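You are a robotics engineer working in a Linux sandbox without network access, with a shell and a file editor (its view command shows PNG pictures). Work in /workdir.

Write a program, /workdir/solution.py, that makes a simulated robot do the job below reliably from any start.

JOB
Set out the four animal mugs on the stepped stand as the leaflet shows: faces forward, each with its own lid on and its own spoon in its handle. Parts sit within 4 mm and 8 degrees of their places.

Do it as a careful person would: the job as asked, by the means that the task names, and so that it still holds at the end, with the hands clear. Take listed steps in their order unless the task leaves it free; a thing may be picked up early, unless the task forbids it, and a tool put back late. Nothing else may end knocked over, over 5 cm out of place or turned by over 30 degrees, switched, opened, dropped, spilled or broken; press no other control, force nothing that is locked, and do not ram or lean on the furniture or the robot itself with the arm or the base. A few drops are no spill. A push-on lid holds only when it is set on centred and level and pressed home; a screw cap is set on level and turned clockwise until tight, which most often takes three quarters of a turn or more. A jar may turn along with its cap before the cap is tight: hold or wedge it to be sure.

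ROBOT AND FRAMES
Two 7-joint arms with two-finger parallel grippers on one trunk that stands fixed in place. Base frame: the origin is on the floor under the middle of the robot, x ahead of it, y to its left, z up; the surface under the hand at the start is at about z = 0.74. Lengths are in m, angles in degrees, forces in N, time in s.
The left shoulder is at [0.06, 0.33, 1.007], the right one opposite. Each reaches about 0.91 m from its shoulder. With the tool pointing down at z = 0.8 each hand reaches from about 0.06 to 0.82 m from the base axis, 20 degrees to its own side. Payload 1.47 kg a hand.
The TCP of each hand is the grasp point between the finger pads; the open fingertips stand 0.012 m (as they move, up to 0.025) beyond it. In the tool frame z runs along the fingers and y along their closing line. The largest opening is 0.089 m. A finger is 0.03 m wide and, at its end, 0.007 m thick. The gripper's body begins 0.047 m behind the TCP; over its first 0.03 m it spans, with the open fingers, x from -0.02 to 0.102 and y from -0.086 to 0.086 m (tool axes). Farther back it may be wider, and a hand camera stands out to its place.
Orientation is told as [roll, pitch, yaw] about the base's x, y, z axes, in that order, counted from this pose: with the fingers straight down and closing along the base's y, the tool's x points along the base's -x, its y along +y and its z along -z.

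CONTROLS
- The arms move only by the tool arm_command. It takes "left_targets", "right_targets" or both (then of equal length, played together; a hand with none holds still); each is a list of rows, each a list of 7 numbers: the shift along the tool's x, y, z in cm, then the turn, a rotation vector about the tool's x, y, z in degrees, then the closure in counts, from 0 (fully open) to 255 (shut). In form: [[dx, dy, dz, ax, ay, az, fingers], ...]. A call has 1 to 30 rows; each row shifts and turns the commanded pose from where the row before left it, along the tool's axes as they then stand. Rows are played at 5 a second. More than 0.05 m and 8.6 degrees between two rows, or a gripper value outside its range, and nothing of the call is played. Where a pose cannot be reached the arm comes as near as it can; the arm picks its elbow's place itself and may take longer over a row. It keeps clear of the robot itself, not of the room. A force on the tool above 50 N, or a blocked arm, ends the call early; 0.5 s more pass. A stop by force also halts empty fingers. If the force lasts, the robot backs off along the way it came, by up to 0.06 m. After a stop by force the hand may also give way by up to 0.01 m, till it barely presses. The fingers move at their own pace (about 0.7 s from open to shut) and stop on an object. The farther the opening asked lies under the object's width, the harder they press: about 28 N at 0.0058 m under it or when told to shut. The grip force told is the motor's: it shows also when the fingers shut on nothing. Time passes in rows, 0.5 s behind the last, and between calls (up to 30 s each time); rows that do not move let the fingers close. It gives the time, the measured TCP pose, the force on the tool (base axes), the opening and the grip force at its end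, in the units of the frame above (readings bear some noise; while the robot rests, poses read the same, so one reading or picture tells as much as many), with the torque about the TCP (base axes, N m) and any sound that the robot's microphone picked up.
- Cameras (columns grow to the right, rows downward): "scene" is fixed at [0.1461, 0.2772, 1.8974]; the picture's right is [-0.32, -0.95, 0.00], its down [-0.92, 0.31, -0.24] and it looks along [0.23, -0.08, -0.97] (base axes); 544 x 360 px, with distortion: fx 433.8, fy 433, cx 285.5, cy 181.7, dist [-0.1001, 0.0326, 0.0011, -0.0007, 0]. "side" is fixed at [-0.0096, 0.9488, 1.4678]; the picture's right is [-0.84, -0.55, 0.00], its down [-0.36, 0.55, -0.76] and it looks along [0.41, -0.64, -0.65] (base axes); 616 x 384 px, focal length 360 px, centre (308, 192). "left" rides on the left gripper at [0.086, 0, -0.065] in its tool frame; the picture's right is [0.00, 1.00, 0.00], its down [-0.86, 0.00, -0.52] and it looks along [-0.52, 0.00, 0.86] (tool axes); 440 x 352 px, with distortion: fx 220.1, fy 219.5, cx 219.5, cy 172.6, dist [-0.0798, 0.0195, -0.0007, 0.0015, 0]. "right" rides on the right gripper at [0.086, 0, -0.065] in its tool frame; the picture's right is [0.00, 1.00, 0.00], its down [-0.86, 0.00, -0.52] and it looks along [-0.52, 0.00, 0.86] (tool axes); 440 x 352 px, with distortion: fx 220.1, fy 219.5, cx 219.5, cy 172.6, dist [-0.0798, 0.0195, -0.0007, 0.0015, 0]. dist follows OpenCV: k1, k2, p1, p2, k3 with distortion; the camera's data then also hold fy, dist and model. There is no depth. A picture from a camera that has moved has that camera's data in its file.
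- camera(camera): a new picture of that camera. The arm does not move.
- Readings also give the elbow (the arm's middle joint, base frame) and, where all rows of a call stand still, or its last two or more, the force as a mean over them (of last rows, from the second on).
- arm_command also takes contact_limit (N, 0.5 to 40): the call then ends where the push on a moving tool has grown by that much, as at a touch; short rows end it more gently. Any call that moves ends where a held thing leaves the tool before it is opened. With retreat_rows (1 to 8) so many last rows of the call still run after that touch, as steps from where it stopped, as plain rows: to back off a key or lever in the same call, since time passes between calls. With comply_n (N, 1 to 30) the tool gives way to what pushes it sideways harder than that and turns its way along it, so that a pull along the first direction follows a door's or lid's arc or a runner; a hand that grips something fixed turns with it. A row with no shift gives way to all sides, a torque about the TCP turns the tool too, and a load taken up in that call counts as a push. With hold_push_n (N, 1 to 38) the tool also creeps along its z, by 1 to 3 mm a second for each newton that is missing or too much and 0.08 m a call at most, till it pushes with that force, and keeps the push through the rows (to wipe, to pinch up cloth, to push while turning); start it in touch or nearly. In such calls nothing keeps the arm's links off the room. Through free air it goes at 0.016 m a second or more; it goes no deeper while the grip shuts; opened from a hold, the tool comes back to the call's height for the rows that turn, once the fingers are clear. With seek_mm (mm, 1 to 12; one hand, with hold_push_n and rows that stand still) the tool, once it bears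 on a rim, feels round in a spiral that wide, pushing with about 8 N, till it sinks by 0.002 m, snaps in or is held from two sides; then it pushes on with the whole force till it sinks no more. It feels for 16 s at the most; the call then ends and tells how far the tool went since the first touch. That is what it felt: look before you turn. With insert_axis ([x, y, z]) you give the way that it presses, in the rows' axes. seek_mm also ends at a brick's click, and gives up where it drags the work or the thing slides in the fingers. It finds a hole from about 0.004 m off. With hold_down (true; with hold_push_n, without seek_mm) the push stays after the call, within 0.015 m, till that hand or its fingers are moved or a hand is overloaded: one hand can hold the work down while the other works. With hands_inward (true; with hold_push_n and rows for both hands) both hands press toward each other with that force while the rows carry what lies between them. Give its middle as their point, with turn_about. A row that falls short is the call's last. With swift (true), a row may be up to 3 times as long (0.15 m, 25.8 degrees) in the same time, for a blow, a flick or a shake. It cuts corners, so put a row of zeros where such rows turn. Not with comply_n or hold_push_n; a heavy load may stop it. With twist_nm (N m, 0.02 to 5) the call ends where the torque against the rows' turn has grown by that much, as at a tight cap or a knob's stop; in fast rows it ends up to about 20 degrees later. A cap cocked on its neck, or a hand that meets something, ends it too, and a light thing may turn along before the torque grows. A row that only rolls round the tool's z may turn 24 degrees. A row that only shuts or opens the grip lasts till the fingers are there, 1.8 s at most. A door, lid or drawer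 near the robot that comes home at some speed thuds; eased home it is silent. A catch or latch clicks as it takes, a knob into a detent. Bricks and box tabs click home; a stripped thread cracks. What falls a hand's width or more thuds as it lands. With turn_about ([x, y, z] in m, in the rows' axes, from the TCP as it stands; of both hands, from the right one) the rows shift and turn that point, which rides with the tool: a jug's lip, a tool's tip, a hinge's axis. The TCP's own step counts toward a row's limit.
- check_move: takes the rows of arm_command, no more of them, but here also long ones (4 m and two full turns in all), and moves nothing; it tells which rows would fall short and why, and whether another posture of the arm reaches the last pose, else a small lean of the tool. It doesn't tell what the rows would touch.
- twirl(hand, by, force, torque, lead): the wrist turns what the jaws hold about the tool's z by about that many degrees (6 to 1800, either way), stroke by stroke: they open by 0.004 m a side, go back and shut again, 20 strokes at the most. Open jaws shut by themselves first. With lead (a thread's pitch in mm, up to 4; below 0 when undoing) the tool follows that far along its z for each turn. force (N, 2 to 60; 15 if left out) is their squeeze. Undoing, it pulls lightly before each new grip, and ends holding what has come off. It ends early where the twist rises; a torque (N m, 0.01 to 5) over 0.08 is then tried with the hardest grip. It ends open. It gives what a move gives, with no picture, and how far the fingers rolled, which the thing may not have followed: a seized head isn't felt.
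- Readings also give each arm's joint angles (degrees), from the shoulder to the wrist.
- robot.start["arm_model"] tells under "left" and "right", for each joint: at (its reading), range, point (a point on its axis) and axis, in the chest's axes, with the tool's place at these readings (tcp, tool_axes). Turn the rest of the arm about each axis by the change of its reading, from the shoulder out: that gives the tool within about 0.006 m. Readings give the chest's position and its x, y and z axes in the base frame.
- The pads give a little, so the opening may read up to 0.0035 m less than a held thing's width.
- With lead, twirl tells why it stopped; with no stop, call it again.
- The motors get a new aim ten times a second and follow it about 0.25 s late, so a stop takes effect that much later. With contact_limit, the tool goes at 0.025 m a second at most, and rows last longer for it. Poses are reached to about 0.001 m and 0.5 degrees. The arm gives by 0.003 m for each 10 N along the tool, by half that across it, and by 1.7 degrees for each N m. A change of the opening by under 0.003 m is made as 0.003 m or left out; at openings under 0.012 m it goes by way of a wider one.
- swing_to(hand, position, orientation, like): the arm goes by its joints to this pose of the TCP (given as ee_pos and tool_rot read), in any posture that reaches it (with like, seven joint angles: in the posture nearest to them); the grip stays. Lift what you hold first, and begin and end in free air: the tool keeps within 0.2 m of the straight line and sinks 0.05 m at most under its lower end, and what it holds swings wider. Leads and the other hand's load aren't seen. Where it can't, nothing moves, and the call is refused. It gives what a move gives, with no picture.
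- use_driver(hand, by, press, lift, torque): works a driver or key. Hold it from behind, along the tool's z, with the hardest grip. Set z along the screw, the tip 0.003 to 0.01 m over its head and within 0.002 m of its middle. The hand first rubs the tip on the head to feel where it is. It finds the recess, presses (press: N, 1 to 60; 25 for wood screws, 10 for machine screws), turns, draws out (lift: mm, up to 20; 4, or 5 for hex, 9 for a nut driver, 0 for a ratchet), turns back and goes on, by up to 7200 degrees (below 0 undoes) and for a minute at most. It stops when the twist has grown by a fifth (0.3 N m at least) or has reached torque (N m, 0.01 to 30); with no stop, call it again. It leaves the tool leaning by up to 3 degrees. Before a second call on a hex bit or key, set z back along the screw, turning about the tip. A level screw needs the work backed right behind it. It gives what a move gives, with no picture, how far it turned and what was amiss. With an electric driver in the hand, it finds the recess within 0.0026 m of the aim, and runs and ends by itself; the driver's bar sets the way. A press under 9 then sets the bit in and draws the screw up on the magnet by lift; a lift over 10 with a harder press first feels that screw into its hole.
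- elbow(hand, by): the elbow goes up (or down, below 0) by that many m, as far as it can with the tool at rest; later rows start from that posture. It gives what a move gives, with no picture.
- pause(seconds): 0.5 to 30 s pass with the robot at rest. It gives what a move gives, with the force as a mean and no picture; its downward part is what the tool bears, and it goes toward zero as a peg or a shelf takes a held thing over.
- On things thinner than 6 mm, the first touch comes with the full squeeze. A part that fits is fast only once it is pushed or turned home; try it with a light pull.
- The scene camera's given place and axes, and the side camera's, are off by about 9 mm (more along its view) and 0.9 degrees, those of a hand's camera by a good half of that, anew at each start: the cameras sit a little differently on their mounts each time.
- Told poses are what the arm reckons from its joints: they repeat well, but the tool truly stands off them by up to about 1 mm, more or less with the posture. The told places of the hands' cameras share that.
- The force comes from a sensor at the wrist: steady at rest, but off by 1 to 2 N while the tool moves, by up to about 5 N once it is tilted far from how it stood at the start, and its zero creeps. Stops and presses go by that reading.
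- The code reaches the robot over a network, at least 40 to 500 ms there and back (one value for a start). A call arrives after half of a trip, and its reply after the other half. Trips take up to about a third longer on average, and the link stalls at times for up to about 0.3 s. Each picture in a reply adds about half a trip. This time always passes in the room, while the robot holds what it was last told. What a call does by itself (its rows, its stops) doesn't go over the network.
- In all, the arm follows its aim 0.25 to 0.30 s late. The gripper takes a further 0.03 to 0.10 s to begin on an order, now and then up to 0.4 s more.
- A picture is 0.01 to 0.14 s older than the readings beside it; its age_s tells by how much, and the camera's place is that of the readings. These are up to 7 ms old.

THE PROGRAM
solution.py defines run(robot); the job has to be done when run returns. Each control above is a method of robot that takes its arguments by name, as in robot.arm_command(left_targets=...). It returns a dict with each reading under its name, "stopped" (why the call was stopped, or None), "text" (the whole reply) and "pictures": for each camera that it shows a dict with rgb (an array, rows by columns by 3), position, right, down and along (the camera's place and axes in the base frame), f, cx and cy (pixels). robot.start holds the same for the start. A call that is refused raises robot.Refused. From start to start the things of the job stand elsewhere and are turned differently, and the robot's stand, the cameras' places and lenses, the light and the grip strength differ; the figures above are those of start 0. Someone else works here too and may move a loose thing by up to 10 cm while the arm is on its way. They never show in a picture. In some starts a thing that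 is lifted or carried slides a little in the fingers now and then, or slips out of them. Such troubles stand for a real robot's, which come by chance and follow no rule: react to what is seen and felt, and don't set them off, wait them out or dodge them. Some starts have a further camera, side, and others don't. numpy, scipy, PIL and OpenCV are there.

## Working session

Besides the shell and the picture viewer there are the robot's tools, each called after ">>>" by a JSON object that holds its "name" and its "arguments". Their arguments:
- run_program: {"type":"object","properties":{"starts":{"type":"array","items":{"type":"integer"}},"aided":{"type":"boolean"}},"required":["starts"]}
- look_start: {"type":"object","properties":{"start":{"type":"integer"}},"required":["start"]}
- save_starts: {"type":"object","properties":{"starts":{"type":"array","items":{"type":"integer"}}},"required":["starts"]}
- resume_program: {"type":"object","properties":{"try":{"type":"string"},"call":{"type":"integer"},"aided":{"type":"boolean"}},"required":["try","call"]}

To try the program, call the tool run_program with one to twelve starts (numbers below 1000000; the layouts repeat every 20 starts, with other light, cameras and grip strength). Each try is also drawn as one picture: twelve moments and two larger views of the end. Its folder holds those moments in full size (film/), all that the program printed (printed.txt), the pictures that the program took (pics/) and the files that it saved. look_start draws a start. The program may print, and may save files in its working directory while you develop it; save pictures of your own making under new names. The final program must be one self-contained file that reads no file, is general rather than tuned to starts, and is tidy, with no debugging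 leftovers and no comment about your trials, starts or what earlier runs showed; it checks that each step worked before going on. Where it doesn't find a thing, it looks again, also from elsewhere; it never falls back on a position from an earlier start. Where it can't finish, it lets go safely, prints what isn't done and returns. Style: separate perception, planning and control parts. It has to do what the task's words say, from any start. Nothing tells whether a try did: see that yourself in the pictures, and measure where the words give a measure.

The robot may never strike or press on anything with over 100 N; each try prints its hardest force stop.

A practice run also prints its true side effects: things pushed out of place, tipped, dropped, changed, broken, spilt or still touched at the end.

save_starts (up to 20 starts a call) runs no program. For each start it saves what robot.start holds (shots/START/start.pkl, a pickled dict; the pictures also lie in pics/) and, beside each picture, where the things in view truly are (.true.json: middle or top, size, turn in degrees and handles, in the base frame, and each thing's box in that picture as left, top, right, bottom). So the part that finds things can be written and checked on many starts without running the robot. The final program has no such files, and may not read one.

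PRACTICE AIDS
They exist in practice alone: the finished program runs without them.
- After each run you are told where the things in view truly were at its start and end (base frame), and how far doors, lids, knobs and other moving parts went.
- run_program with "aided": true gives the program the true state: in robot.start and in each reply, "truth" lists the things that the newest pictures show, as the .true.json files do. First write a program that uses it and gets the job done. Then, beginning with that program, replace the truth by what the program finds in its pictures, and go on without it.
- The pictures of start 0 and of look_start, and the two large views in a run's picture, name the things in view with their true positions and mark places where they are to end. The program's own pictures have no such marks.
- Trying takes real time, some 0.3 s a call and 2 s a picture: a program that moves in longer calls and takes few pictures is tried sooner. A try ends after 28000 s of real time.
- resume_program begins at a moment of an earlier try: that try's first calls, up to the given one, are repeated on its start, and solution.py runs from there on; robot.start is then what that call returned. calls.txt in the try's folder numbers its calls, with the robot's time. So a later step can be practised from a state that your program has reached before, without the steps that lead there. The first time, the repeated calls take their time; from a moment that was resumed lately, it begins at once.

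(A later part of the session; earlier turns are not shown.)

```bash
cd /workdir && sed -n 40,560p src/b_perception.py
```

```text
                                           (columns + 2 * self.BORDER, rows + 2 * self.BORDER), cv2.CV_32FC1)
        self.rgb = cv2.remap(picture["rgb"].astype(np.float32), u, v, cv2.INTER_CUBIC,
                             borderMode=cv2.BORDER_REPLICATE).clip(0, 255)
        framed = (u > 2) & (u < columns - 3) & (v > 2) & (v < 0.915 * rows)
        self.free = (framed & ~self.fingers(tool, opening)).astype(np.float32)
        self.legible = self.free * ramp(self.rgb.max(2), 254, 244).clip(0.03, 1)  # clipped colours mislead
        self.tints = self.find_tints()
        self.grain = self.find_grain()

    @property
    def pose(self):
        return self.told @ self.camera.mount

    def pixels(self, seen):
        """Where points given in the camera's frame show."""
        return self.centre + self.focal * seen[..., :2] / np.maximum(seen[..., 2:], 1e-3)

    def project(self, points):
        return self.pixels(carry(inverse(self.pose), points))

    def level(self, height):
        """The homography from x and y on a level plane to the picture."""
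        return self.lens @ (inverse(self.pose) @ shift(z=height))[:3, [0, 1, 3]]

    def cover(self, clouds, margin=0):
        """Mask of the picture within the hulls of clouds of points in the camera's frame."""
        mask = np.zeros(self.rgb.shape[:2], np.uint8)
        for seen in clouds:
            if (seen[:, 2] > 0.005).any():
                hull = cv2.convexHull(self.pixels(seen).clip(-4000, 4000).round().astype(np.int32))
                cv2.fillConvexPoly(mask, hull, 1)
        return cv2.dilate(mask, cv2.getStructuringElement(cv2.MORPH_ELLIPSE, (2 * margin + 1,) * 2)) > 0

    def silhouette(self, things, margin=0):
        return self.cover([carry(inverse(self.pose) @ thing.pose, piece.points)
                           for thing in things for piece in shape_of(thing.kind, thing.animal).pieces], margin)

    def fingers(self, tool, opening):
        to_camera = inverse(self.pose) @ tool
        links = [finger_points(opening, side, outline) for side in (-1, 1)
                 for outline in (FINGER_OUTLINE[:8], FINGER_OUTLINE[6:])]
        return self.cover([carry(to_camera, link) for link in links], 4 if self.camera.calibrated else 18)

    def find_tints(self):
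        """How much each pixel looks like each glaze, pale or wooden, judged against the table's colour."""
        logs = np.log(cv2.GaussianBlur(self.rgb, (0, 0), 0.8) + 4)
        chroma = logs[..., :2] - logs[..., 1:]
        if self.camera.wood is None:
            on_table = self.project(grid(np.arange(0.25, 0.7, 0.01), np.arange(-0.3, 0.75, 0.01), [TABLE]))[None]
            found = sample(chroma, on_table)[sample(self.legible, on_table) > 0.9]
            found = found[found.sum(1) > np.percentile(found.sum(1), 40)]
            found = found[::1 + len(found) // 600]
            alike = np.linalg.norm(found[:, None] - found, axis=2) < 0.05
            self.camera.wood = found[alike[np.argmax(alike.sum(1))]].mean(0)
        chroma -= self.camera.wood - (0.24, 0.32)  # now zero for white
        warm, red = chroma @ np.float32([0.6, 0.8]), chroma @ np.float32([0.8, -0.6])
        lit = ramp(self.rgb.max(2), 18, 36)
        pale = ramp(warm, 0.30, 0.16) * ramp(np.abs(red), 0.16, 0.08) * lit
        return {"frog": ramp(-red, 0.12, 0.3) * lit, "fox": ramp(warm, 0.53, 0.68) * ramp(red, -0.1, 0) * lit,
                "bunny": ramp(red, 0.08, 0.17) * ramp(warm, 0.5, 0.38) * lit,
                "koala": pale * ramp(warm, 0.14, 0.02), "pale": pale,
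                "wood": ramp(np.abs(warm - 0.4), 0.22, 0.14) * ramp(np.abs(red), 0.14, 0.08) * lit}

    def find_grain(self):
        """The direction of the edges as a double-angle vector, whose length tells how clear they are."""
        smooth = cv2.GaussianBlur(self.rgb, (0, 0), 0.8)
        scale = 8 * (cv2.GaussianBlur(smooth, (0, 0), 2) + 20)
        du, dv = cv2.Sobel(smooth, -1, 1, 0) / scale, cv2.Sobel(smooth, -1, 0, 1) / scale
        tensor = cv2.GaussianBlur(np.dstack([(du * du).sum(2), (dv * dv).sum(2), (du * dv).sum(2)]), (0, 0), 0.9)
        uu, vv, uv = np.moveaxis(tensor, 2, 0)
        return np.dstack([uu - vv, 2 * uv]) * (self.free / (uu + vv + 0.06 ** 2))[..., None]

    def edges(self, pixels, normals, reach):
        """How far along each normal the nearest clear edge lies, and how clear it is."""
        steps = np.arange(-reach - 3, reach + 3.1, 0.5)
        profile = sample(self.rgb, pixels[:, None] + steps[:, None] * normals[:, None])
        slope = 2 * gaussian_filter1d(profile, 1.4, axis=1, order=1) / (profile.mean(1, keepdims=True) + 20)
        slope, steps = np.linalg.norm(slope, axis=2)[:, 4:-4], steps[4:-4]
        left, middle, right = slope[:, :-2], slope[:, 1:-1], slope[:, 2:]
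        peaks = middle * ((middle >= left) & (middle > right))
        best = np.arange(len(pixels)), np.argmax(peaks * np.exp(-(steps[1:-1] / reach) ** 2), axis=1)
        bend = np.minimum(left - 2 * middle + right, -1e-9)[best]
        return steps[1:-1][best[1]] + (0.25 * (left - right)[best] / bend).clip(-0.5, 0.5), peaks[best]


# --- Models of the things, and their outlines in a view ----------------------

class Piece:
    """A convex piece of a thing's shape."""

    def __init__(self, *clouds):
        self.points = np.vstack(clouds)
        self.planes = np.unique(ConvexHull(self.points).equations.round(5), axis=0)
        self.centre = (self.points.min(0) + self.points.max(0)) / 2
        self.radius = np.linalg.norm(self.points - self.centre, axis=1).max()

    def hides(self, points, eye, slack):
        """Which points lie behind or in this piece, made smaller by `slack`, as seen from the eye."""
        hidden = np.linalg.norm(np.cross(unit(points - eye), self.centre - eye), axis=1) < self.radius - slack
        if hidden.any():
            start = points[hidden] @ self.planes[:, :3].T + self.planes[:, 3] + slack
            end = self.planes[:, :3] @ eye + self.planes[:, 3] + slack
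            crossing = start / np.where(start == end, 1e-12, start - end)
            enters = np.where(start > 0, np.where(end > 0, np.inf, crossing), 0).max(1)
            hidden[hidden] = enters < np.where(end > 0, crossing, 1).min(1, where=start <= 0, initial=1)
        return hidden


@dataclass
class Shape:
    pieces: list
    creases: list = field(default_factory=list)  # closed loops that show as edges inside the silhouette
    up: np.ndarray = field(default_factory=lambda: UP)  # the side from which the creases show


def lathe(*levels, x=0.0):
    """A round piece from pairs of height and radius."""
    return Piece(*[circle(x, 0, z, r, 48 if r > 0.02 else 20) for z, r in levels])


def loft(levels, side=1):
    """A piece from level ellipses, in millimetres: height, middle's x, half width and half depth."""
    return Piece(*[(circle(0, 0, 0, 1, 16) * (a, b, 1) + (side * x, 0, z)) / 1000 for z, x, a, b in levels])


def box(x, y, z, frame=np.eye(4)):
    return Piece(carry(frame, grid(x, y, z)))


def rectangle(x, y, z):
    return grid(x, y, [z])[[0, 1, 3, 2]]


EARS = {
    "bunny": [(14, 27.7, 5.1, 2.3), (22.3, 29.1, 6.2, 3.5), (28.2, 29.7, 6.8, 3.7), (37.5, 31.2, 4, 2.2),
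              (43.6, 32.4, 2, 1.1)],
    "frog": [(12.8, 27.9, 6.9, 3.1), (19.6, 28.2, 9.3, 5), (24.8, 28.6, 6.6, 3.6), (28.8, 29.5, 3.6, 2)],
    "fox": [(12.8, 27, 11.1, 5.3), (24.6, 28.6, 7.4, 3.6), (35.1, 31.3, 1, 0.4)],
    "koala": [(13.2, 28.3, 8.1, 4), (21.5, 28.8, 11.2, 6.1), (28.7, 29, 8.7, 4.2), (33.9, 30.2, 4.8, 2.7)],
}
SPOON_BOWL = [(72, 0, 3.3, 2), (81, 0, 9, 3.8), (90, 0, 11.7, 3.8), (101, 0, 9.3, 3), (109.3, 0, 3.2, 1)]


@functools.lru_cache(maxsize=None)
def shape_of(kind, animal):
    if kind == "mug":
        return Shape([lathe((0, 0.032), (0.010, 0.036), (0.03, 0.0378), (MUG_HEIGHT, MUG_RADIUS)),
                      lathe((0.0105, TUBE_RADIUS), (TUBE_TOP, TUBE_RADIUS), x=TUBE_X)],
                     [circle(0, 0, MUG_HEIGHT, MUG_RADIUS, 48), circle(0, 0, MUG_HEIGHT, MUG_BORE, 48),
                      circle(TUBE_X, 0, TUBE_TOP, TUBE_RADIUS, 20), circle(TUBE_X, 0, 0.0658, TUBE_BORE, 20)])
    if kind == "body":
        return Shape(shape_of("mug", animal).pieces[:1])
    if kind == "handle":
        return Shape(shape_of("mug", animal).pieces[1:], shape_of("mug", animal).creases[2:])
    if kind == "mouth":
        return Shape([lathe((TUBE_TOP - 0.002, TUBE_RADIUS), (TUBE_TOP, TUBE_RADIUS), x=TUBE_X)],
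                     shape_of("mug", animal).creases[3:])
    if kind == "filled handle":
        handle, spoon = shape_of("handle", animal), shape_of("spoon", animal)
        return Shape(handle.pieces + [Piece(piece.points + (TUBE_X, 0, SPOON_SEAT)) for piece in spoon.pieces],
                     handle.creases)
    if kind == "lid":
        return Shape([lathe((LID_EDGE - 0.0005, LID_RADIUS), (LID_EDGE, LID_RADIUS), (0.018, 0.012)),
                      lathe((0.016, 0.008), (0.0337, 0.0088), (KNOB_TOP - 0.001, 0.004)),
                      loft(EARS[animal], 1), loft(EARS[animal], -1)])
    if kind == "spoon":
        return Shape([lathe((0, 0.0032), (0.075, 0.0033)), loft(SPOON_BOWL)])
    if kind in FALLEN:
        sort, laid = FALLEN[kind]
        return Shape([Piece(carry(laid, piece.points)) for piece in shape_of(sort, animal).pieces],
                     [carry(laid, loop) for loop in shape_of(sort, animal).creases], laid[:3, 2])
    if kind == "stand":
        (x, y), (low, high) = STAND_HALF, STEP_EDGES
        return Shape([box((-x, x), (-y, 0.01), (0, low)), box((-x, x), (RISER, y), (0, high))],
                     [rectangle((-x, x), (-y, y), low), rectangle((-x, x), (RISER, y), high)]
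                     + [circle(u, v, z + 0.0003, r, 48) for u, v, z in RINGS.values() for r in RING_RADII])
    if kind == "block":
        return Shape([box((-0.1045, 0.1045), (-0.0275, 0.0275), (0, SOCKET_FLOOR))]
                     + [lathe((0.007, 0.012), (SOCKET_TOP, 0.012), x=x) for x in SOCKETS],
                     [circle(x, 0, SOCKET_TOP, r, 20) for x in SOCKETS for r in (0.005, 0.012)])
    if kind == "leaflet":
        width, height = LEAFLET_SIZE
        return Shape([box((-width / 2, width / 2), (0, 0.002), (0, height), turn(x=-LEAFLET_LEAN))])
    if kind == "carton":
        width, depth, height = CARTON_SIZE
        return Shape([box((-width / 2, width / 2), (0, depth), (0, height))])
    return Shape([])


def hidden_by(things, points, eye, slack):
    """Which of the points the things hide from the eye."""
    hidden = np.zeros(len(points), bool)
    for thing in things:
        pieces = shape_of(thing.kind, thing.animal).pieces
        if thing.animal and not (
                np.linalg.norm(np.cross(unit(points - eye), thing.pose[:3, 3] - eye), axis=1) < 0.12).any():
            continue
        to_thing = inverse(thing.pose)
        local, local_eye = carry(to_thing, points), carry(to_thing, eye)
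        for piece in pieces:
            hidden |= piece.hides(local, local_eye, slack)
    return hidden


def outline(view, thing, others=(), spacing=2.5):
    """Points (in the thing's frame) on the edges that it shows in a view, and their normals in the picture."""
    shape, to_camera = shape_of(thing.kind, thing.animal), inverse(view.pose) @ thing.pose
    loops = list(shape.creases)
    for piece in shape.pieces:
        pixels = view.pixels(carry(to_camera, piece.points)).astype(np.float32)
        loops.append(piece.points[cv2.convexHull(pixels, returnPoints=False)[:, 0]])
    starts, ends = np.vstack(loops), np.vstack([np.roll(loop, -1, 0) for loop in loops])
    seen = carry(to_camera, np.stack([starts, ends]))
    ways = np.diff(view.pixels(seen), axis=0)[0] * (seen[..., 2].min(0) > 0.03)[:, None]
    travelled = np.r_[0, np.cumsum(np.linalg.norm(ways, axis=1))]
    spacing *= 1 if thing.animal else 2
    at = np.interp(np.arange(spacing / 2, travelled[-1], spacing), travelled, np.arange(len(travelled)))
    index = at.astype(int)
    points = starts[index] + (at - index)[:, None] * (ends - starts)[index]
    normals = unit(ways[index]) @ [[0, -1], [1, 0]]
    good = np.zeros(len(points), bool)
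    if len(points):
        good = sample(view.free, view.pixels(carry(to_camera, points))[None])[0] > 0.99
    if good.any():
        creased = index[good, None] < sum(map(len, shape.creases))
        placed, eye = carry(thing.pose, points[good] + 0.0025 * shape.up * creased), view.pose[:3, 3]
        good[good] = ~(hidden_by([thing], placed, eye, 0.0003)
                       | hidden_by([t for t in others if t is not thing], placed, eye, -0.0005))
    return points[good], normals[good]


# --- Fitting models to edges -------------------------------------------------

def edge_scores(views, thing, others, offsets):
    """How well the pictures' edges run along the thing's outline, for each shift of the thing."""
    total, count = np.zeros(len(offsets)), 0
    for view in views:
        points, normals = outline(view, thing, others)
        if len(points):
            grain = sample(view.grain, view.project(carry(thing.pose, points) + offsets[:, None]))
            total += (grain * np.c_[normals[:, 0] ** 2 - normals[:, 1] ** 2, 2 * normals.prod(1)]).sum((1, 2))
            count += len(points)
    return total / (count + 20)


def spread(span, step):
    return np.arange(-round(span / step), round(span / step) + 1) * step


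def align(views, thing, others, offsets, turns, doubt=np.inf):
    """Shifts the thing by one of the offsets, and turns it by so many degrees, to where it matches best.

    A shift as long as the doubt, and a wide turn where the turns lie around the believed one, have to match better.
    """
    toll = 0.002 if min(turns) < 0 else 0
    start, found = thing.pose, []
    for angle in turns:
        thing.pose = start @ turn(z=angle * DEG)
        scores = edge_scores(views, thing, others, offsets) - 0.035 * np.linalg.norm(offsets, axis=1) / doubt
        found.append((scores.max() - toll * abs(angle), shift(*offsets[scores.argmax()]) @ thing.pose))
    thing.pose = max(found, key=lambda pair: pair[0])[1]


# How far a pose may be off, as shifts along and turns about the thing's own axes.
STANDING = np.array([0.01, 0.01, 1e-5, 1e-5, 1e-5, 20 * DEG])
UNTURNED = np.array([0.002, 0.002, 1e-5, 1e-5, 1e-5, 1e-5])
NUDGED = np.array([0.002, 0.0003, 1e-5, 1e-5, 1e-5, 3 * DEG])
HELD = np.array([0.002, 0.002, 0.004, 1.5 * DEG, 1.5 * DEG, 5 * DEG])
HELD_EDGE_ON = np.array([1e-5, 0.001, 0.003, 1 * DEG, 1e-5, 1e-5])
MOUNT_PLAY = np.array([0.005, 0.005, 0.005, 0.6 * DEG, 0.6 * DEG, 0.6 * DEG])


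def fit(views, doubts, others=(), cameras=(), reaches=(2.5, 2, 1.5, 1.5), pivot=np.zeros(3)):
    """Refines the poses of things, and the mounts of the given cameras, on the edges in the views.

    `doubts` tells for each thing how far its pose may be off, as a shift and a turn about the pivot.
    """
    unknowns = list(doubts) + list(cameras)
    anchors = [thing.pose @ shift(*pivot) for thing in doubts] + [camera.mount for camera in cameras]
    stiffness = np.concatenate(list(doubts.values()) + [MOUNT_PLAY] * len(cameras)) ** -2.0
    state = np.zeros((len(unknowns), 6))
    for reach in reaches:
        matches = []
        for view, thing in itertools.product(views, doubts):
            points, normals = outline(view, thing, others)
            if len(points) > 5:
                pixels = view.project(carry(thing.pose, points))
                offsets, strengths = view.edges(pixels, normals, reach)
                matches.append((view, thing, points, normals, (pixels * normals).sum(1) + offsets,
                                ramp(strengths, 0.02, 0.15)))
        for _ in range(5):
            normal, pull = np.diag(stiffness), -stiffness * state.ravel()
            for view, thing, points, normals, targets, weights in matches:
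                to_camera = inverse(view.pose) @ thing.pose
                seen = carry(to_camera, points)
                errors = (view.pixels(seen) * normals).sum(1) - targets
                slopes = np.c_[normals, -(normals * seen[:, :2]).sum(1) / seen[:, 2]] * view.focal / seen[:, 2:]
                own = slopes @ to_camera[:3, :3]
                rates = np.zeros((len(points), len(unknowns), 6))
                rates[:, unknowns.index(thing)] = np.c_[own, np.cross(points - pivot, own)]
                if view.camera in cameras:
                    rates[:, unknowns.index(view.camera)] = -np.c_[slopes, np.cross(seen, slopes)]
                rates = rates.reshape(len(points), -1)
                weighted = rates.T * weights / (1 + (errors / (0.35 * reach)) ** 2)
                normal += weighted @ rates
                pull -= weighted @ errors
            state += np.linalg.solve(normal, pull).reshape(-1, 6)
            for unknown, anchor, step in zip(unknowns, anchors, state):
                if unknown in cameras:
                    unknown.mount = anchor @ nudge(step)
                else:
                    unknown.pose = anchor @ nudge(step) @ shift(*-pivot)


# --- Finding things by their tints -------------------------------------------

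def disc(x, y, z, radius):
    return np.vstack([circle(x, y, z, radius * share, count) for share, count in ((0.35, 5), (0.7, 10), (1, 15))])


def strip(x, y, z):
    """Points on a level patch over the given spans."""
    return grid(*(np.linspace(low, high, 1 + int((high - low) / 0.008)) for low, high in (x, y)), [z])


def template_of(kind, animal):
    """What a thing looks like: level groups of points, each with a tint and its weight for or against."""
    if kind == "mug":
        return [(animal, 0.5, circle(0, 0, MUG_HEIGHT, 0.035, 32)), (animal, 0.3, circle(0, 0, 0.04, 0.037, 32)),
                (animal, 0.4, circle(TUBE_X, 0, TUBE_TOP, 0.006, 8)), ("pale", 0.4, disc(0, 0, MUG_HEIGHT, 0.024)),
                (animal, -0.4, disc(0, 0, MUG_HEIGHT, 0.024)), (animal, -0.6, circle(0, 0, 0.06, 0.058, 32)[3:-2])]
    if kind in ("face-up mug", "face-down mug"):
        x, _, z = carry(FALLEN[kind][1], np.array([TUBE_X, 0, 0]))
        return [(animal, 0.9, strip((-0.033, 0.033), (-0.033, 0.024), MUG_RADIUS)),
                (animal, 0.4, strip((x, x), (-0.02, 0.028), z)),
                (animal, -0.3, strip((1.4 * x, 1.4 * x), (-0.03, 0.03), z)),
                (animal, -0.5, strip((-0.9 * x, -0.9 * x), (-0.03, 0.03), MUG_RADIUS)),
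                (animal, -0.5, grid(np.arange(-0.03, 0.031, 0.01), (-0.06, 0.06), [MUG_RADIUS]))]
    if kind == "lid":
        return [(animal, 1.0, disc(0, 0, 0.013, 0.033)), (animal, -1.0, circle(0, 0, LID_EDGE, 0.048, 32))]
    tint = "pale" if animal == "koala" else animal  # a thin grey stem blurs into the wood behind it
    if kind == "lying spoon":
        return [(tint, 0.7, strip((0, 0), (-0.05, 0.02), 0.004)), (tint, 0.6, disc(0, 0.036, 0.004, 0.009)),
                (tint, -0.9, grid((-0.014, 0.014), np.arange(-0.05, 0.02, 0.008), [0.004])),
                (tint, -0.6, circle(0, 0.036, 0.004, 0.026, 16))]
    if kind == "spoon":
        return ([(tint, 0.2, np.array([[0, 0, z]])) for z in (0.045, 0.06, 0.075, 0.087, 0.1)]
                + [(tint, -0.4, circle(0, 0, z, 0.022, 12)) for z in (0.06, 0.087)])
    if kind == "stand":
        (x, y), (low, high) = STAND_HALF, STEP_EDGES
        around = strip((-x - 0.02, x + 0.02), (-y - 0.02, y + 0.02), 0.04)
        return ([(animal, 0.3, circle(*RINGS[animal], 0.039, 32)) for animal in ANIMALS if animal != "koala"]
                + [("pale", 0.5, strip((-x, x), (0, y), high)), ("pale", 0.5, strip((-x, x), (-y, 0), low)),
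                   ("pale", -1.0, around[(np.abs(around[:, :2]) > (x + 0.008, y + 0.008)).any(1)])])
    if kind == "leaflet":
        half, slope = LEAFLET_SIZE[0] / 2, np.tan(LEAFLET_LEAN)
        return ([("pale", 0.25, strip((-half, half), (slope * z,) * 2, z)) for z in (0.006, 0.04, 0.1, 0.16)]
                + [("pale", -0.8, strip((-half, half), (-0.025, -0.008), 0))]
                + [("pale", -0.4, strip(span, (0, 0.02), 0.015))
                   for span in ((-half - 0.03, -half - 0.008), (half + 0.008, half + 0.03))])
    label = 0.1  # the carton's label
    return ([("pale", 0.34, strip((-label, label), (0, 0), z)) for z in (0.02, 0.04, 0.06)]
            + [("pale", -0.7, strip((-label, label), (0.01, 0.05), CARTON_SIZE[2])),
               ("pale", -0.5, strip((-label, label), (-0.03, -0.01), 0))]
            + [("pale", -0.3, strip((x, x + 0.016), (0, 0), 0.04)) for x in (-0.13, 0.114)])


class Chart:
    """A plan of the table, or of the part around a spot, on which the views' tints are laid level by level."""
    CELL = 0.004
    REACH = (0.1, -0.6), (1.1, 1.0)  # the corners of the area in front of the robot

    def __init__(self, views, around=None, masked=()):
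        low, high = self.REACH if around is None else (around - 0.22, around + 0.22)
        self.views, self.low = views, np.array(low)
        self.size = tuple(int(n) for n in (np.array(high) - low) / self.CELL)
        self.spots = self.low + self.CELL * np.indices(self.size).T
        self.weights = [view.legible * ~view.silhouette(masked, 2) for view in views]
        self.layers = {}

    def layer(self, tint, height):
        if (tint, height) not in self.layers:
            cells = np.array([[self.CELL, 0, self.low[0]], [0, self.CELL, self.low[1]], [0, 0, 1]])
            total = 0
            for view, weight in zip(self.views, self.weights):
                homography = view.level(height) @ cells
                ahead = np.indices(self.size).T @ homography[2, :2] + homography[2, 2] > 0.03
                weighted = np.dstack([view.tints[tint] * weight, weight])
                total += ahead[..., None] * cv2.warpPerspective(weighted, homography, self.size,
                                                                flags=cv2.INTER_LINEAR | cv2.WARP_INVERSE_MAP)
            self.layers[tint, height] = total[..., 0] / np.maximum(total[..., 1], 0.5)
        return self.layers[tint, height]

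    def gather(self, layer, points, yaw):
        """For each spot, the layer's mean over the points as they lie around that spot."""
        cells = np.round(carry(turn(z=yaw), points)[:, :2] / self.CELL).astype(int)
        half = np.abs(cells).max()
        kernel = np.zeros((2 * half + 1,) * 2, np.float32)
        np.add.at(kernel, (half + cells[:, 1], half + cells[:, 0]), 1 / len(cells))
        return cv2.filter2D(layer, -1, kernel, borderType=cv2.BORDER_CONSTANT)

    def scores(self, template, yaws, level=TABLE):
        """How well a template matches, for each yaw and spot."""
        return np.array([sum(weight * self.gather(self.layer(tint, level + points[0, 2]), points, yaw)
                             for tint, weight, points in template) for yaw in yaws])

    def peaks(self, scores, yaws, count, level=TABLE, allowed=None):
        """The best few poses, well apart from each other, with their scores."""
        best, found = scores.max(0), []
        if allowed is not None:
            best[~allowed] = -np.inf
        for _ in range(count):
            row, column = np.unravel_index(best.argmax(), best.shape)
            if best[row, column] > 0:
                spot = self.spots[row, column]
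                found.append((best[row, column], upright(*spot, level, yaws[scores[:, row, column].argmax()])))
                best[np.linalg.norm(self.spots - spot, axis=2) < 0.03] = -np.inf
        return found


# --- Which side of a lid is its front ----------------------------------------

# The marks on the front of the ears: how far they stand out, their half width and half height,
# and how they differ from the glaze in the logarithms of red, green and blue.
MARKS = {"frog": (0.0052, 0.003, 0.004, (0, -1.6, 0)), "bunny": (0.004, 0.003, 0.004, (0, 1.4, 1.4)),
         "fox": (0.0045, 0.003, 0.004, (0, 0, 1.0)), "koala": (0.0061, 0.001, 0.003, (2.0, 2.0, 2.0))}
UNSEEN_MARKS = 0.55  # between a front's strength and a back's


def mark_strengths(view, lid, others):
    """How clearly each ear in sight bears a mark on the side that is turned to the camera; 1 is clear."""
    depth, width, height, contrast = MARKS[lid.animal]
    side = np.sign(carry(inverse(lid.pose), view.pose[:3, 3])[1])
    middle, flanks = grid((-0.3, 0.3), [0], (-0.4, 0, 0.4)), grid((-1.6, 1.6), [0], (-0.4, 0, 0.4))
    patches = grid(np.linspace(-0.0008, 0.0008, 5), [0], (-0.001, 0, 0.001))[:, None] + np.vstack(
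        [middle, flanks]) * (width, 0, height)
    strengths = []
    for x in (-0.0284, 0.0284):
        points = carry(lid.pose, (patches + (x, side * depth, 0.022)).reshape(-1, 3))
        pixels = view.project(points).reshape(len(patches), -1, 2)
        if sample(view.free, pixels).min() > 0.99 and not hidden_by(
                [t for t in others if t is not lid], points, view.pose[:3, 3], -0.001).any():
            shade = np.log(sample(view.rgb, pixels) + 4) @ contrast
            strengths.append((shade[:, :6].mean(1) - shade[:, 6:].mean(1)).max())
    return strengths


# --- Keeping the world up to date --------------------------------------------

def glaze_share(views, part, others):
    """The share of the part's visible surface that has its own tint."""
    own = seen = 0
    for view in views:
        eye = view.pose[:3, 3]
        ahead = [t for t in others if t is not part and (t.kind, part.kind) != ("stand", "mug")
                 and np.linalg.norm(t.pose[:3, 3] - eye) < np.linalg.norm(part.pose[:3, 3] - eye) + 0.02]
        hollow = [carry(inverse(view.pose) @ part.pose, circle(0, 0, MUG_HEIGHT, MUG_BORE, 24))] * (part.kind == "mug")
        weights = view.legible * (view.silhouette([part]) & ~view.silhouette(ahead) & ~view.cover(hollow))
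        own, seen = own + (weights * view.tints[part.animal]).sum(), seen + weights.sum()
    return (own + 10) / (seen + 20)


def handle_merit(views, mug, others, angle=0.0, span=0.001):
    """How well edges and tint bear out a handle at an angle from the believed one; None if that is out of sight."""
    handle = Thing("handle", mug.animal, mug.pose @ turn(z=angle))
    others = [t for t in others if t is not mug] + [Thing("body", mug.animal, mug.pose)]
    views = [view for view in views if len(outline(view, handle, others)[0]) > 30]
    rim, own, seen = carry(handle.pose, circle(TUBE_X, 0, TUBE_TOP, (TUBE_RADIUS + TUBE_BORE) / 2, 12)), 0, 4
    for view in views:
        pixels = view.project(rim)[None]
        weights = sample(view.legible, pixels)[0] * ~hidden_by(others, rim, view.pose[:3, 3], 0)
        own, seen = own + weights @ sample(view.tints[mug.animal], pixels)[0], seen + weights.sum()
    offsets = grid(spread(span, 0.001), spread(span, 0.001), [0])
    return edge_scores(views, handle, others, offsets).max() + 0.3 * own / seen if views else None


def best_views(views, thing, count):
    """The views that show most of the thing."""
    sizes = [len(outline(view, thing)[0]) for view in views]
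    return [views[i] for i in np.argsort(sizes)[::-1][:count] if sizes[i] > 10]


class Perception:
    """Finds and measures the things of a world in views."""
    FACING_ROBOT = np.arange(-134, -45, 2) * DEG
    LEAST_MATCH = {"mug": 0.33, "face-up mug": 0.33, "face-down mug": 0.33, "handle": 0.22, "lid": 0.28,
                   "spoon": 0.12, "lying spoon": 0.25, "stand": 0.4, "block": 0.21}

    def __init__(self, world):
        self.world = world
        self.cameras = {"left": Camera(), "right": Camera()}
        self.table = None  # its outline

    def match(self, views, thing, span=0.0):
        """How well the pictures' edges bear the thing out, within a span of its pose: 0 by chance, 1 at best."""
        offsets = grid(spread(span, 0.001), spread(span, 0.001), [0])
        return edge_scores(views, thing, self.world.known(), offsets).max()

    def shows(self, views, thing):
        """Whether the thing, or a mug or lid on it, is seen where it is believed to be."""
        if thing.kind == "spoon":
            return any(self.match([view], thing, 0.003) > self.LEAST_MATCH["spoon"]
                       and glaze_share([view], thing, self.world.known()) > 0.25 for view in views)
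        if thing.kind == "mug" and self.lacks_handle(views, thing):
            return False
        return self.match(views, thing, 0.003) > self.LEAST_MATCH[thing.kind] or any(
            self.shows(views, rider) for rider in self.world.riders(thing) if rider.kind != "spoon")

    def lacks_handle(self, views, mug):
        """Whether the views that show the place of a mug's handle well enough show no handle there."""
        merits = [handle_merit([view], mug, self.world.known(), span=0.002) for view in views]
        return max((merit for merit in merits if merit is not None), default=1.0) < self.LEAST_MATCH["handle"]

    def turn_to_handle(self, views, mug):
        """Turns a mug about its axis if its handle clearly shows at another side; tells whether it did."""
        others, angles = self.world.known(), np.arange(3, 360, 3) * DEG
        least = 0.2 + max(handle_merit(views, mug, others) or 0, 0.15)
        if least > 0.75:
            return False
        merits = [handle_merit(views, mug, others, angle) or 0 for angle in angles]
        if max(merits) > least:
```

```bash
cd /workdir && cat src/e_job.py
```

```text
# =============================================================================
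# The job
# =============================================================================

class Rig:
    """The two hands with their cameras; one works while the other waits aside."""

    def __init__(self, robot):
        self.hands = {side: Hand(robot, side) for side in ("left", "right")}
        chest = np.array(robot.start["chest position"])
        arms = {side: Arm(robot.start["arm_model"][side], chest) for side in self.hands}
        self.world = World([arm.shoulder for arm in arms.values()])
        self.planner, self.perception = Planner(self.world, arms), Perception(self.world)
        self.glare = dict.fromkeys(self.hands, 0.0)

    def handicaps(self):
        """What speaks against each hand: that it is parked, or that its pictures are washed out."""
        return {side: hand.parked + 6 * ramp(self.glare[side], 0.1, 0.3) for side, hand in self.hands.items()}

    def fly(self, hand, goal, load=None):
        points = hand_points(hand.width)
        if load:
            points = np.vstack([points, carry(inverse(hand.pose) @ load.pose, solid_points(load.kind))])
        try:
            hand.follow(self.planner.route(hand.side, hand.aim, hand.joints, goal, points, [load]))
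        except Refusal:
            hand.follow(self.planner.route(hand.side, hand.aim, hand.joints, goal, points, [load], 20 * DEG))

    def park(self, hand):
        if not hand.parked:
            self.fly(hand, PARKING[hand.side])
            hand.parked = True

    def rise(self):
        """Lifts the working hand above all that may have come near it."""
        for hand in self.hands.values():
            if not hand.parked:
                with contextlib.suppress(Setback):
                    hand.slide(self.planner.above(hand.side, hand.aim, 0, TABLE + 0.2 - hand.aim[2, 3]))

    def visit(self, hand, goal, opening=WIDE_OPEN):
        """Takes an empty hand to a pose, where it looks. The fingers are as narrow as may be on the way."""
        for other in self.hands.values():
            if other is not hand:
                self.park(other)
        if opening < hand.width:
            hand.set_opening(opening)
        self.fly(hand, goal)
        hand.set_opening(opening)
        return self.look(hand)

    def look(self, hand):
        view = View(self.perception.cameras[hand.side], hand.picture(), hand.pose, hand.width)
        self.glare[hand.side] += 0.3 * (1 - view.legible.sum() / view.free.sum() - self.glare[hand.side])
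        return view

    def look_at(self, sight, side=None):
        """A list with one view that is like the wished one, or with none if there is no such view."""
        handicaps = {side: 0} if side else self.handicaps()
        for side, pose in self.planner.viewpoints(sight, handicaps)[:24:6]:
            with contextlib.suppress(Setback):
                return [self.visit(self.hands[side], pose)]
        return []


class Scout:
    """Chooses where to look, until what is needed has been seen."""

    def __init__(self, rig):
        self.rig, self.world, self.perception = rig, rig.world, rig.perception
        self.faced = set()  # the lids whose front is known
        self.checked = set()  # pairs of a part and a neighbour that has been searched for on its account

    def overlook(self):
        views = []
        for side, poses in OVERVIEWS.items():
            for pose in poses:
                with contextlib.suppress(Setback):
                    views.append(self.rig.visit(self.rig.hands[side], pose))
        if not views:
            raise Setback("no hand can look over the table")
        return views

    def comb(self, views):
        """Looks at the table patch by patch, from other sides, for as long as something is missing."""
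        for yaw, x in ((45, 0.35), (200, 0.6), (-60, 0.5)):
            if not self.world.missing():
                return
            for y in (-0.25, 0.05, 0.35, 0.65):
                views += self.rig.look_at(Sight(np.array([x, y, TABLE]), yaw * DEG, 70 * DEG, 0.46))
            self.perception.find_missing(views)

    def survey(self):
        """Finds all things and calibrates the cameras on them."""
        views = self.overlook()
        self.perception.find_missing(views)
        if self.world.stand.pose is None or self.world.leaflet.pose is None:
            self.comb(views)
        if self.world.stand.pose is None:
            raise Setback("the stand is nowhere to be seen")
        spots = np.array([part.pose[:3, 3] for part in self.world.known() if part.kind in ("lid", "stand")])
        for side, target in (("left", self.world.stand.pose[:3, 3] + 0.04 * UP), ("right", spots.mean(0))):
            for yaw in (90, 180, 270, 0):
                views += self.rig.look_at(Sight(target, yaw * DEG, 60 * DEG, 0.36), side)
        self.perception.calibrate(views)
        self.perception.find_missing(views)
        self.comb(views)

    def find_again(self, thing, spot):
        """Searches for a thing that may have left its place: around a spot at first, then everywhere."""
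        def update(near):
            if thing.pose is not None and not self.perception.recognise(views, thing):
                self.forget(thing)
            self.perception.find_missing(views, near)
            if thing.sort == "mug" or near is None:
                self.perception.find_fallen_mugs(views, near)
            if thing.sort == "spoon" or near is None:
                self.perception.find_fallen_spoons(views, near)

        self.rig.rise()
        views, lost_before = [], set(self.world.missing())
        for yaw in (0, 90, 180, 270):
            views += self.rig.look_at(Sight(np.append(spot, TABLE + 0.06), yaw * DEG, 62 * DEG, 0.32))
            if len(views) > 1:
                update(spot)
                if lost_before.issuperset(self.world.missing()):
                    return
        views += self.overlook()
        update(None)
        self.comb(views)
        update(None)

    def forget(self, thing):
        for rider in self.world.riders(thing):
            self.forget(rider)
        self.faced.discard(thing)
        thing.pose = None

    def look_at_face(self, part, height, distance, pitch=0.0, behind=False):
        """Looks at the front or the back of a part."""
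        yaw = yaw_of(part.pose) + (270 if behind else 90) * DEG
        subject = part, self.world.support(part, part.pose)
        sight = Sight(part.pose[:3, 3] + height * UP, yaw, 48 * DEG, distance, pitch, 32 * DEG, subject)
        views = self.rig.look_at(sight)
        for view in views:
            self.mind_neighbours(view, part)
        return views

    def mind_neighbours(self, view, part):
        """Checks in a view that the things around a part are where they were."""
        for thing in self.world.known([part]):
            if (thing.kind in ("mug", "lid", "block") and apart(thing.pose, part.pose)[0] < 0.25
                    and (part, thing) not in self.checked and self.perception.belies(view, thing)):
                self.checked.add((part, thing))
                raise Astray(thing)

    def study_lid(self, lid):
        """Tells a lid's front from its back by the marks on its ears."""
        marks = {False: [], True: []}
        for distance, behind in itertools.product((0.12, 0.17), marks):
            for view in self.look_at_face(lid, 0.02, distance, 20 * DEG, behind):
                if not self.perception.measure([view], lid):
                    raise Astray(lid)
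                marks[behind] += mark_strengths(view, lid, self.world.known())
            front, back = (np.mean(strengths or UNSEEN_MARKS) for strengths in marks.values())
            if all(marks.values()) and abs(front - back) > 0.3:
                break
        if not any(marks.values()):
            raise Setback(f"the ears of the {lid} are not in sight")
        if back > front:
            lid.pose = lid.pose @ turn(z=np.pi)
        self.faced.add(lid)

    def study_spoon(self, spoon):
        """Sees a spoon and its holder from the side that the hand's own view does not show; gives that view."""
        holder = self.world.support(spoon, spoon.pose)
        for behind in (False, True):
            views = self.look_at_face(spoon, 0.06, 0.22, behind=behind)
            if views and not self.perception.recognise(views, holder):
                raise Astray(holder)
            if self.perception.shows(views, spoon):
                return views
        raise Astray(spoon)

    def study(self, part):
        """Takes the views that a part needs before it is picked up."""
        if part.kind == "lid" and part not in self.faced:
            self.study_lid(part)
        elif part.kind == "spoon":
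            self.study_spoon(part)
        elif part.kind in ("block", *FALLEN) and part.pose is not None:
            views = self.look_at_face(part, 0.01, 0.2) + self.look_at_face(part, 0.01, 0.2, behind=True)
            if not self.perception.measure(views, part):
                raise Astray(part)

    def confirm(self, view, part):
        """Checks in a hand's view from above that a part is where it is believed to be, and measures it."""
        if part.kind != "spoon" and not self.perception.measure(
                [view], part, UNTURNED if part.kind == "lid" else STANDING):
            raise Astray(part)
        self.mind_neighbours(view, part)

    def verify(self, hand, part):
        """Measures a part that a hand has just set down; where it seems off, with a second view."""
        if part.kind in FALLEN and tilt_of(part.pose) > 45 * DEG:
            lying, part = part, self.world.part(part.sort, part.animal)
            part.pose, lying.pose = lying.pose @ FALLEN[lying.kind][1], None
        holder = self.world.support(part, part.pose)
        if part.kind == "spoon" and holder.kind == "mug":
            self.perception.measure_nudge([self.rig.look(hand)] + self.study_spoon(part), holder, part)
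        elif part.kind in ("spoon", *FALLEN):
            self.study(part)
        else:
            views = [self.rig.look(hand)] if part.kind == "mug" else self.look_at_face(part, 0.02, 0.2, 10 * DEG)
            if not self.perception.measure(views, part) or self.world.misfit(part) > NEAT:
                views += self.look_at_face(part, 0.03, 0.2, 10 * DEG, behind=part.kind == "lid")
                if not self.perception.measure(views, part):
                    raise Astray(part)

    def review(self):
        """Looks the display over from the front and the back; gives the parts that neither view shows."""
        stand = self.world.stand
        if stand.pose is None:
            raise Setback("the stand is nowhere to be seen")
        views = [view for yaw in (90, 270) for view in self.rig.look_at(
            Sight(stand.pose[:3, 3] + 0.09 * UP, yaw_of(stand.pose) + yaw * DEG, 55 * DEG, 0.3))]
        return [part for part in self.world.parts
                if part.pose is not None and not any(self.perception.shows([view], part) for view in views)]


class Handler:
    """Picks parts up and sets them down, checking each step."""
    PROBES = (0, 0.003, -0.003, 0.0055, -0.0055)  # along the line of sight, where a held spoon's tip is unsure

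    def __init__(self, rig, scout):
        self.rig, self.scout = rig, scout
        self.world, self.planner, self.perception = rig.world, rig.planner, rig.perception
        self.grip = None  # the held part's pose in the tool frame
        self.tries = collections.Counter()  # how often each hand has gone for each part

    def move(self, part, goals):
        """Brings a part to one of the goals, or to a spot on the way there."""
        handicaps = {side: cost + self.tries[part, side] ** 2 / 2 for side, cost in self.rig.handicaps().items()}
        transfer = self.planner.transfer(part, goals, handicaps)
        hand = self.rig.hands[transfer.side]
        self.tries[part, hand.side] += 1
        self.reach_for(hand, part, transfer.grasp.tool)
        origin = part.pose
        try:
            self.lift(hand, part)
            self.set_down(hand, part, transfer.goal)
        except Exception:
            self.put_back(hand, part, origin)
            raise
        self.let_go(hand, part)
        self.scout.verify(hand, part)

    def reach_for(self, hand, part, grasp):
        """Brings the open fingers around a part, with a look before and after the way down."""
        handling, draw = HANDLING[part.kind], self.planner.draw_of(part.kind, part.pose)
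        planned = part.pose @ grasp
        stand_off = self.planner.above(hand.side, planned, draw, handling.stand_off)
        self.scout.confirm(self.rig.visit(hand, stand_off, handling.opening), part)
        if apart(planned, part.pose @ grasp)[1] > 15 * DEG:
            raise Setback(f"the {part} has turned")
        hand.slide(shift(z=draw) @ part.pose @ grasp, rest=False)
        try:
            touched = hand.slide(part.pose @ grasp, touch=5)
            self.scout.confirm(self.rig.look(hand), part)
            distance, angle = apart(hand.aim, part.pose @ grasp)
            if touched or distance > 0.003 or angle > 6 * DEG:
                raise Setback(f"the fingers did not come around the {part}")
        except Setback:
            self.withdraw(hand, part)
            raise

    def holds(self, hand, part):
        return abs(hand.width - HANDLING[part.kind].width) < 0.0035

    def lift(self, hand, part):
        self.grip = inverse(hand.pose) @ part.pose
        hand.set_opening(0)
        if not self.holds(hand, part):
            raise Astray(part)
        hand.slide(shift(z=self.planner.draw_of(part.kind, part.pose)) @ hand.aim, stride=0.015)

    def watch(self, hand, part):
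        """Checks that a part is still held, and measures how."""
        part.pose = hand.pose @ self.grip
        if not self.holds(hand, part):
            raise Astray(part)
        view = self.rig.look(hand)
        self.perception.measure_held(view, part, hand.pose)
        self.grip = inverse(hand.pose) @ part.pose
        return view

    def set_down(self, hand, part, goal):
        """Carries a held part to a goal and lowers it until it is felt and seen to sit there."""
        handling, base = HANDLING[part.kind], self.world.support(part, goal)
        part.pose = hand.pose @ self.grip
        hover = self.planner.above(hand.side, goal @ inverse(self.grip), handling.insert, handling.hover)
        self.rig.fly(hand, hover, part)
        for probe in self.PROBES if part.sort == "spoon" else (0, 0, 0):
            view = self.watch(hand, part)
            if base is not None:
                goal = self.seat_on(view, part, base, goal)
            touched = self.lower(hand, part, shift(*(probe * np.cross(hand.aim[:3, 1], UP))) @ goal)
            if touched and part.kind == "mug" and level_error(goal, part.pose, TUBE_X) > 0.0012:
                touched = self.lower(hand, part, goal)  # its hold shows best where it touches down
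            if touched and self.sits(part, goal):
                seen = part.kind in ("mug", "lid")  # these stay where they were last seen, the others settle
                part.pose = upright(*part.pose[:2, 3], goal[2, 3], yaw_of(part.pose)) if seen else goal
                return
            rise = max(0.003, (goal - part.pose)[2, 3] + handling.insert)
            hand.slide(shift(z=rise) @ hand.aim, stride=0.015, rest=False)
            hand.slide(hover)
        raise Setback(f"the {part} does not go into its seat")

    def seat_on(self, view, part, base, goal):
        """A part's goal on a base, as the view from above it shows the base."""
        seat = inverse(base.pose) @ goal
        if (part.kind, base.kind) == ("spoon", "mug"):
            self.perception.measure_mouth(view, base)
        else:
            self.perception.measure([view], base, UNTURNED)
        if self.perception.belies(view, base):
            raise Astray(base)
        return base.pose @ seat

    def lower(self, hand, part, goal):
        """Lowers a held part straight onto a goal; tells whether it touched anything."""
        aim = goal @ inverse(part.pose) @ hand.aim
        touched = (hand.slide(shift(z=HANDLING[part.kind].insert) @ aim, stride=0.005, touch=4)
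                   or hand.slide(shift(z=-0.012) @ aim, stride=0.003, touch=2.5))
        self.watch(hand, part)
        return touched

    @staticmethod
    def sits(part, goal):
        height, twist = (part.pose - goal)[2, 3], yaw_of(inverse(goal) @ part.pose)
        if part.sort == "spoon":
            return -0.006 < height < 0.018  # deep enough in its hole to slide home
        if part.kind in FALLEN:
            return abs(height) < 0.008
        return level_error(goal, part.pose) < 0.002 and abs(height) < 0.0035 and abs(twist) < 3 * DEG

    def put_back(self, hand, part, origin):
        """After a setback, returns the part to where it came from, or else lowers it onto what is below."""
        hand.settle()
        if self.holds(hand, part):
            try:
                self.set_down(hand, part, origin)
                self.let_go(hand, part)
                return
            except Setback:
                if self.holds(hand, part):
                    with contextlib.suppress(Setback):
                        hand.slide(shift(z=TABLE - hand.aim[2, 3]) @ hand.aim, stride=0.004, touch=2.5)
        part.pose = origin
        self.scout.faced.discard(part)
        self.let_go(hand, part)
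        raise Astray(part, hand.pose)

    def let_go(self, hand, part):
        hand.set_opening(HANDLING[part.kind].opening)
        self.withdraw(hand, part)

    def withdraw(self, hand, part):
        handling = HANDLING[part.kind]
        hand.slide(shift(z=handling.draw) @ hand.aim, rest=False)
        hand.slide(self.planner.above(hand.side, hand.aim, 0, handling.stand_off - handling.draw))


class Job:
    """Sets the parts out in the leaflet's order, and puts right what has gone wrong."""
    ATTEMPTS = 6
    PASSABLE = 0.9  # the share of the tolerance that will do where a part does not come out neater

    def __init__(self, robot):
        self.rig = Rig(robot)
        self.world, self.scout = self.rig.world, Scout(self.rig)
        self.handler = Handler(self.rig, self.scout)
        self.homes = {}  # from where each part was first taken
        self.troubles = {}  # what last went wrong with each part

    def in_place(self, part, share=1.0):
        """Whether a part has been seen in its place, within a share of the tolerance."""
        return self.world.misfit(part) < share and (part.kind != "lid" or part in self.scout.faced)

    def set_out(self, part, share):
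        """Works on a part until it is in its place; the first attempts aim at a share of the tolerance."""
        for attempt in range(self.ATTEMPTS):
            base = self.world.base_of(part)
            ready = base.pose is not None if part.kind == "mug" else self.in_place(base)
            if not ready or part in self.world.missing() or self.in_place(
                    part, share if attempt < 3 else self.PASSABLE):
                return
            try:
                if part.pose is None:
                    self.put_aside(self.world.stand_in(part))
                    continue
                for rider in self.world.riders(part)[::-1]:
                    self.put_aside(rider)
                self.scout.study(part)
                if not self.in_place(part, share):
                    self.homes.setdefault(part, part.pose)
                    self.handler.move(part, [self.world.goal_of(part)])
            except Astray as astray:
                self.scout.find_again(astray.thing, astray.spot)
            except Setback as setback:
                self.troubles[part] = setback

    def put_aside(self, part):
        """Returns a lid to where it came from, stands a spoon in the block, or a fallen mug on the table."""
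        self.scout.study(part)
        if part.kind == "lid":
            goals = [self.homes[part]]
        elif part.kind == "spoon":
            goals = self.world.empty_sockets()
        elif part.kind == "lying spoon":
            self.scout.study(self.world.block)
            goals = [seat @ turn(z=yaw * DEG) @ inverse(SPOON_LAID)
                     for seat in self.world.empty_sockets()[:2] for yaw in range(0, 360, 30)]
        else:
            goals = [pose @ inverse(FALLEN[part.kind][1])
                     for side in self.rig.hands for pose in self.rig.planner.resting_poses(part, [side])]
        if not goals:
            raise Setback(f"there is no place for the {part}")
        self.handler.move(part, goals)

    def run(self):
        self.scout.survey()
        for share in (NEAT, self.PASSABLE, self.PASSABLE):
            for part in self.world.parts:
                self.set_out(part, share)
            for part in self.scout.review():
                if part.pose is not None:
                    self.scout.find_again(part, part.pose[:2, 3])
            if all(self.in_place(part) for part in self.world.parts):
                return

    def finish(self):
        for hand in self.rig.hands.values():
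            with contextlib.suppress(Setback):
                self.rig.park(hand)
        undone = [part for part in self.world.parts if not self.in_place(part)]
        for part in undone:
            reason = "not found" if part in self.world.missing() else self.troubles.get(part, "not set out")
            print(f"Not in place: the {part} ({reason})")
        if not undone:
            print("All parts are in their places.")


def run(robot):
    job = Job(robot)
    try:
        job.run()
    except Exception as trouble:
        print(f"Cannot go on: {trouble}")
    job.finish()
```

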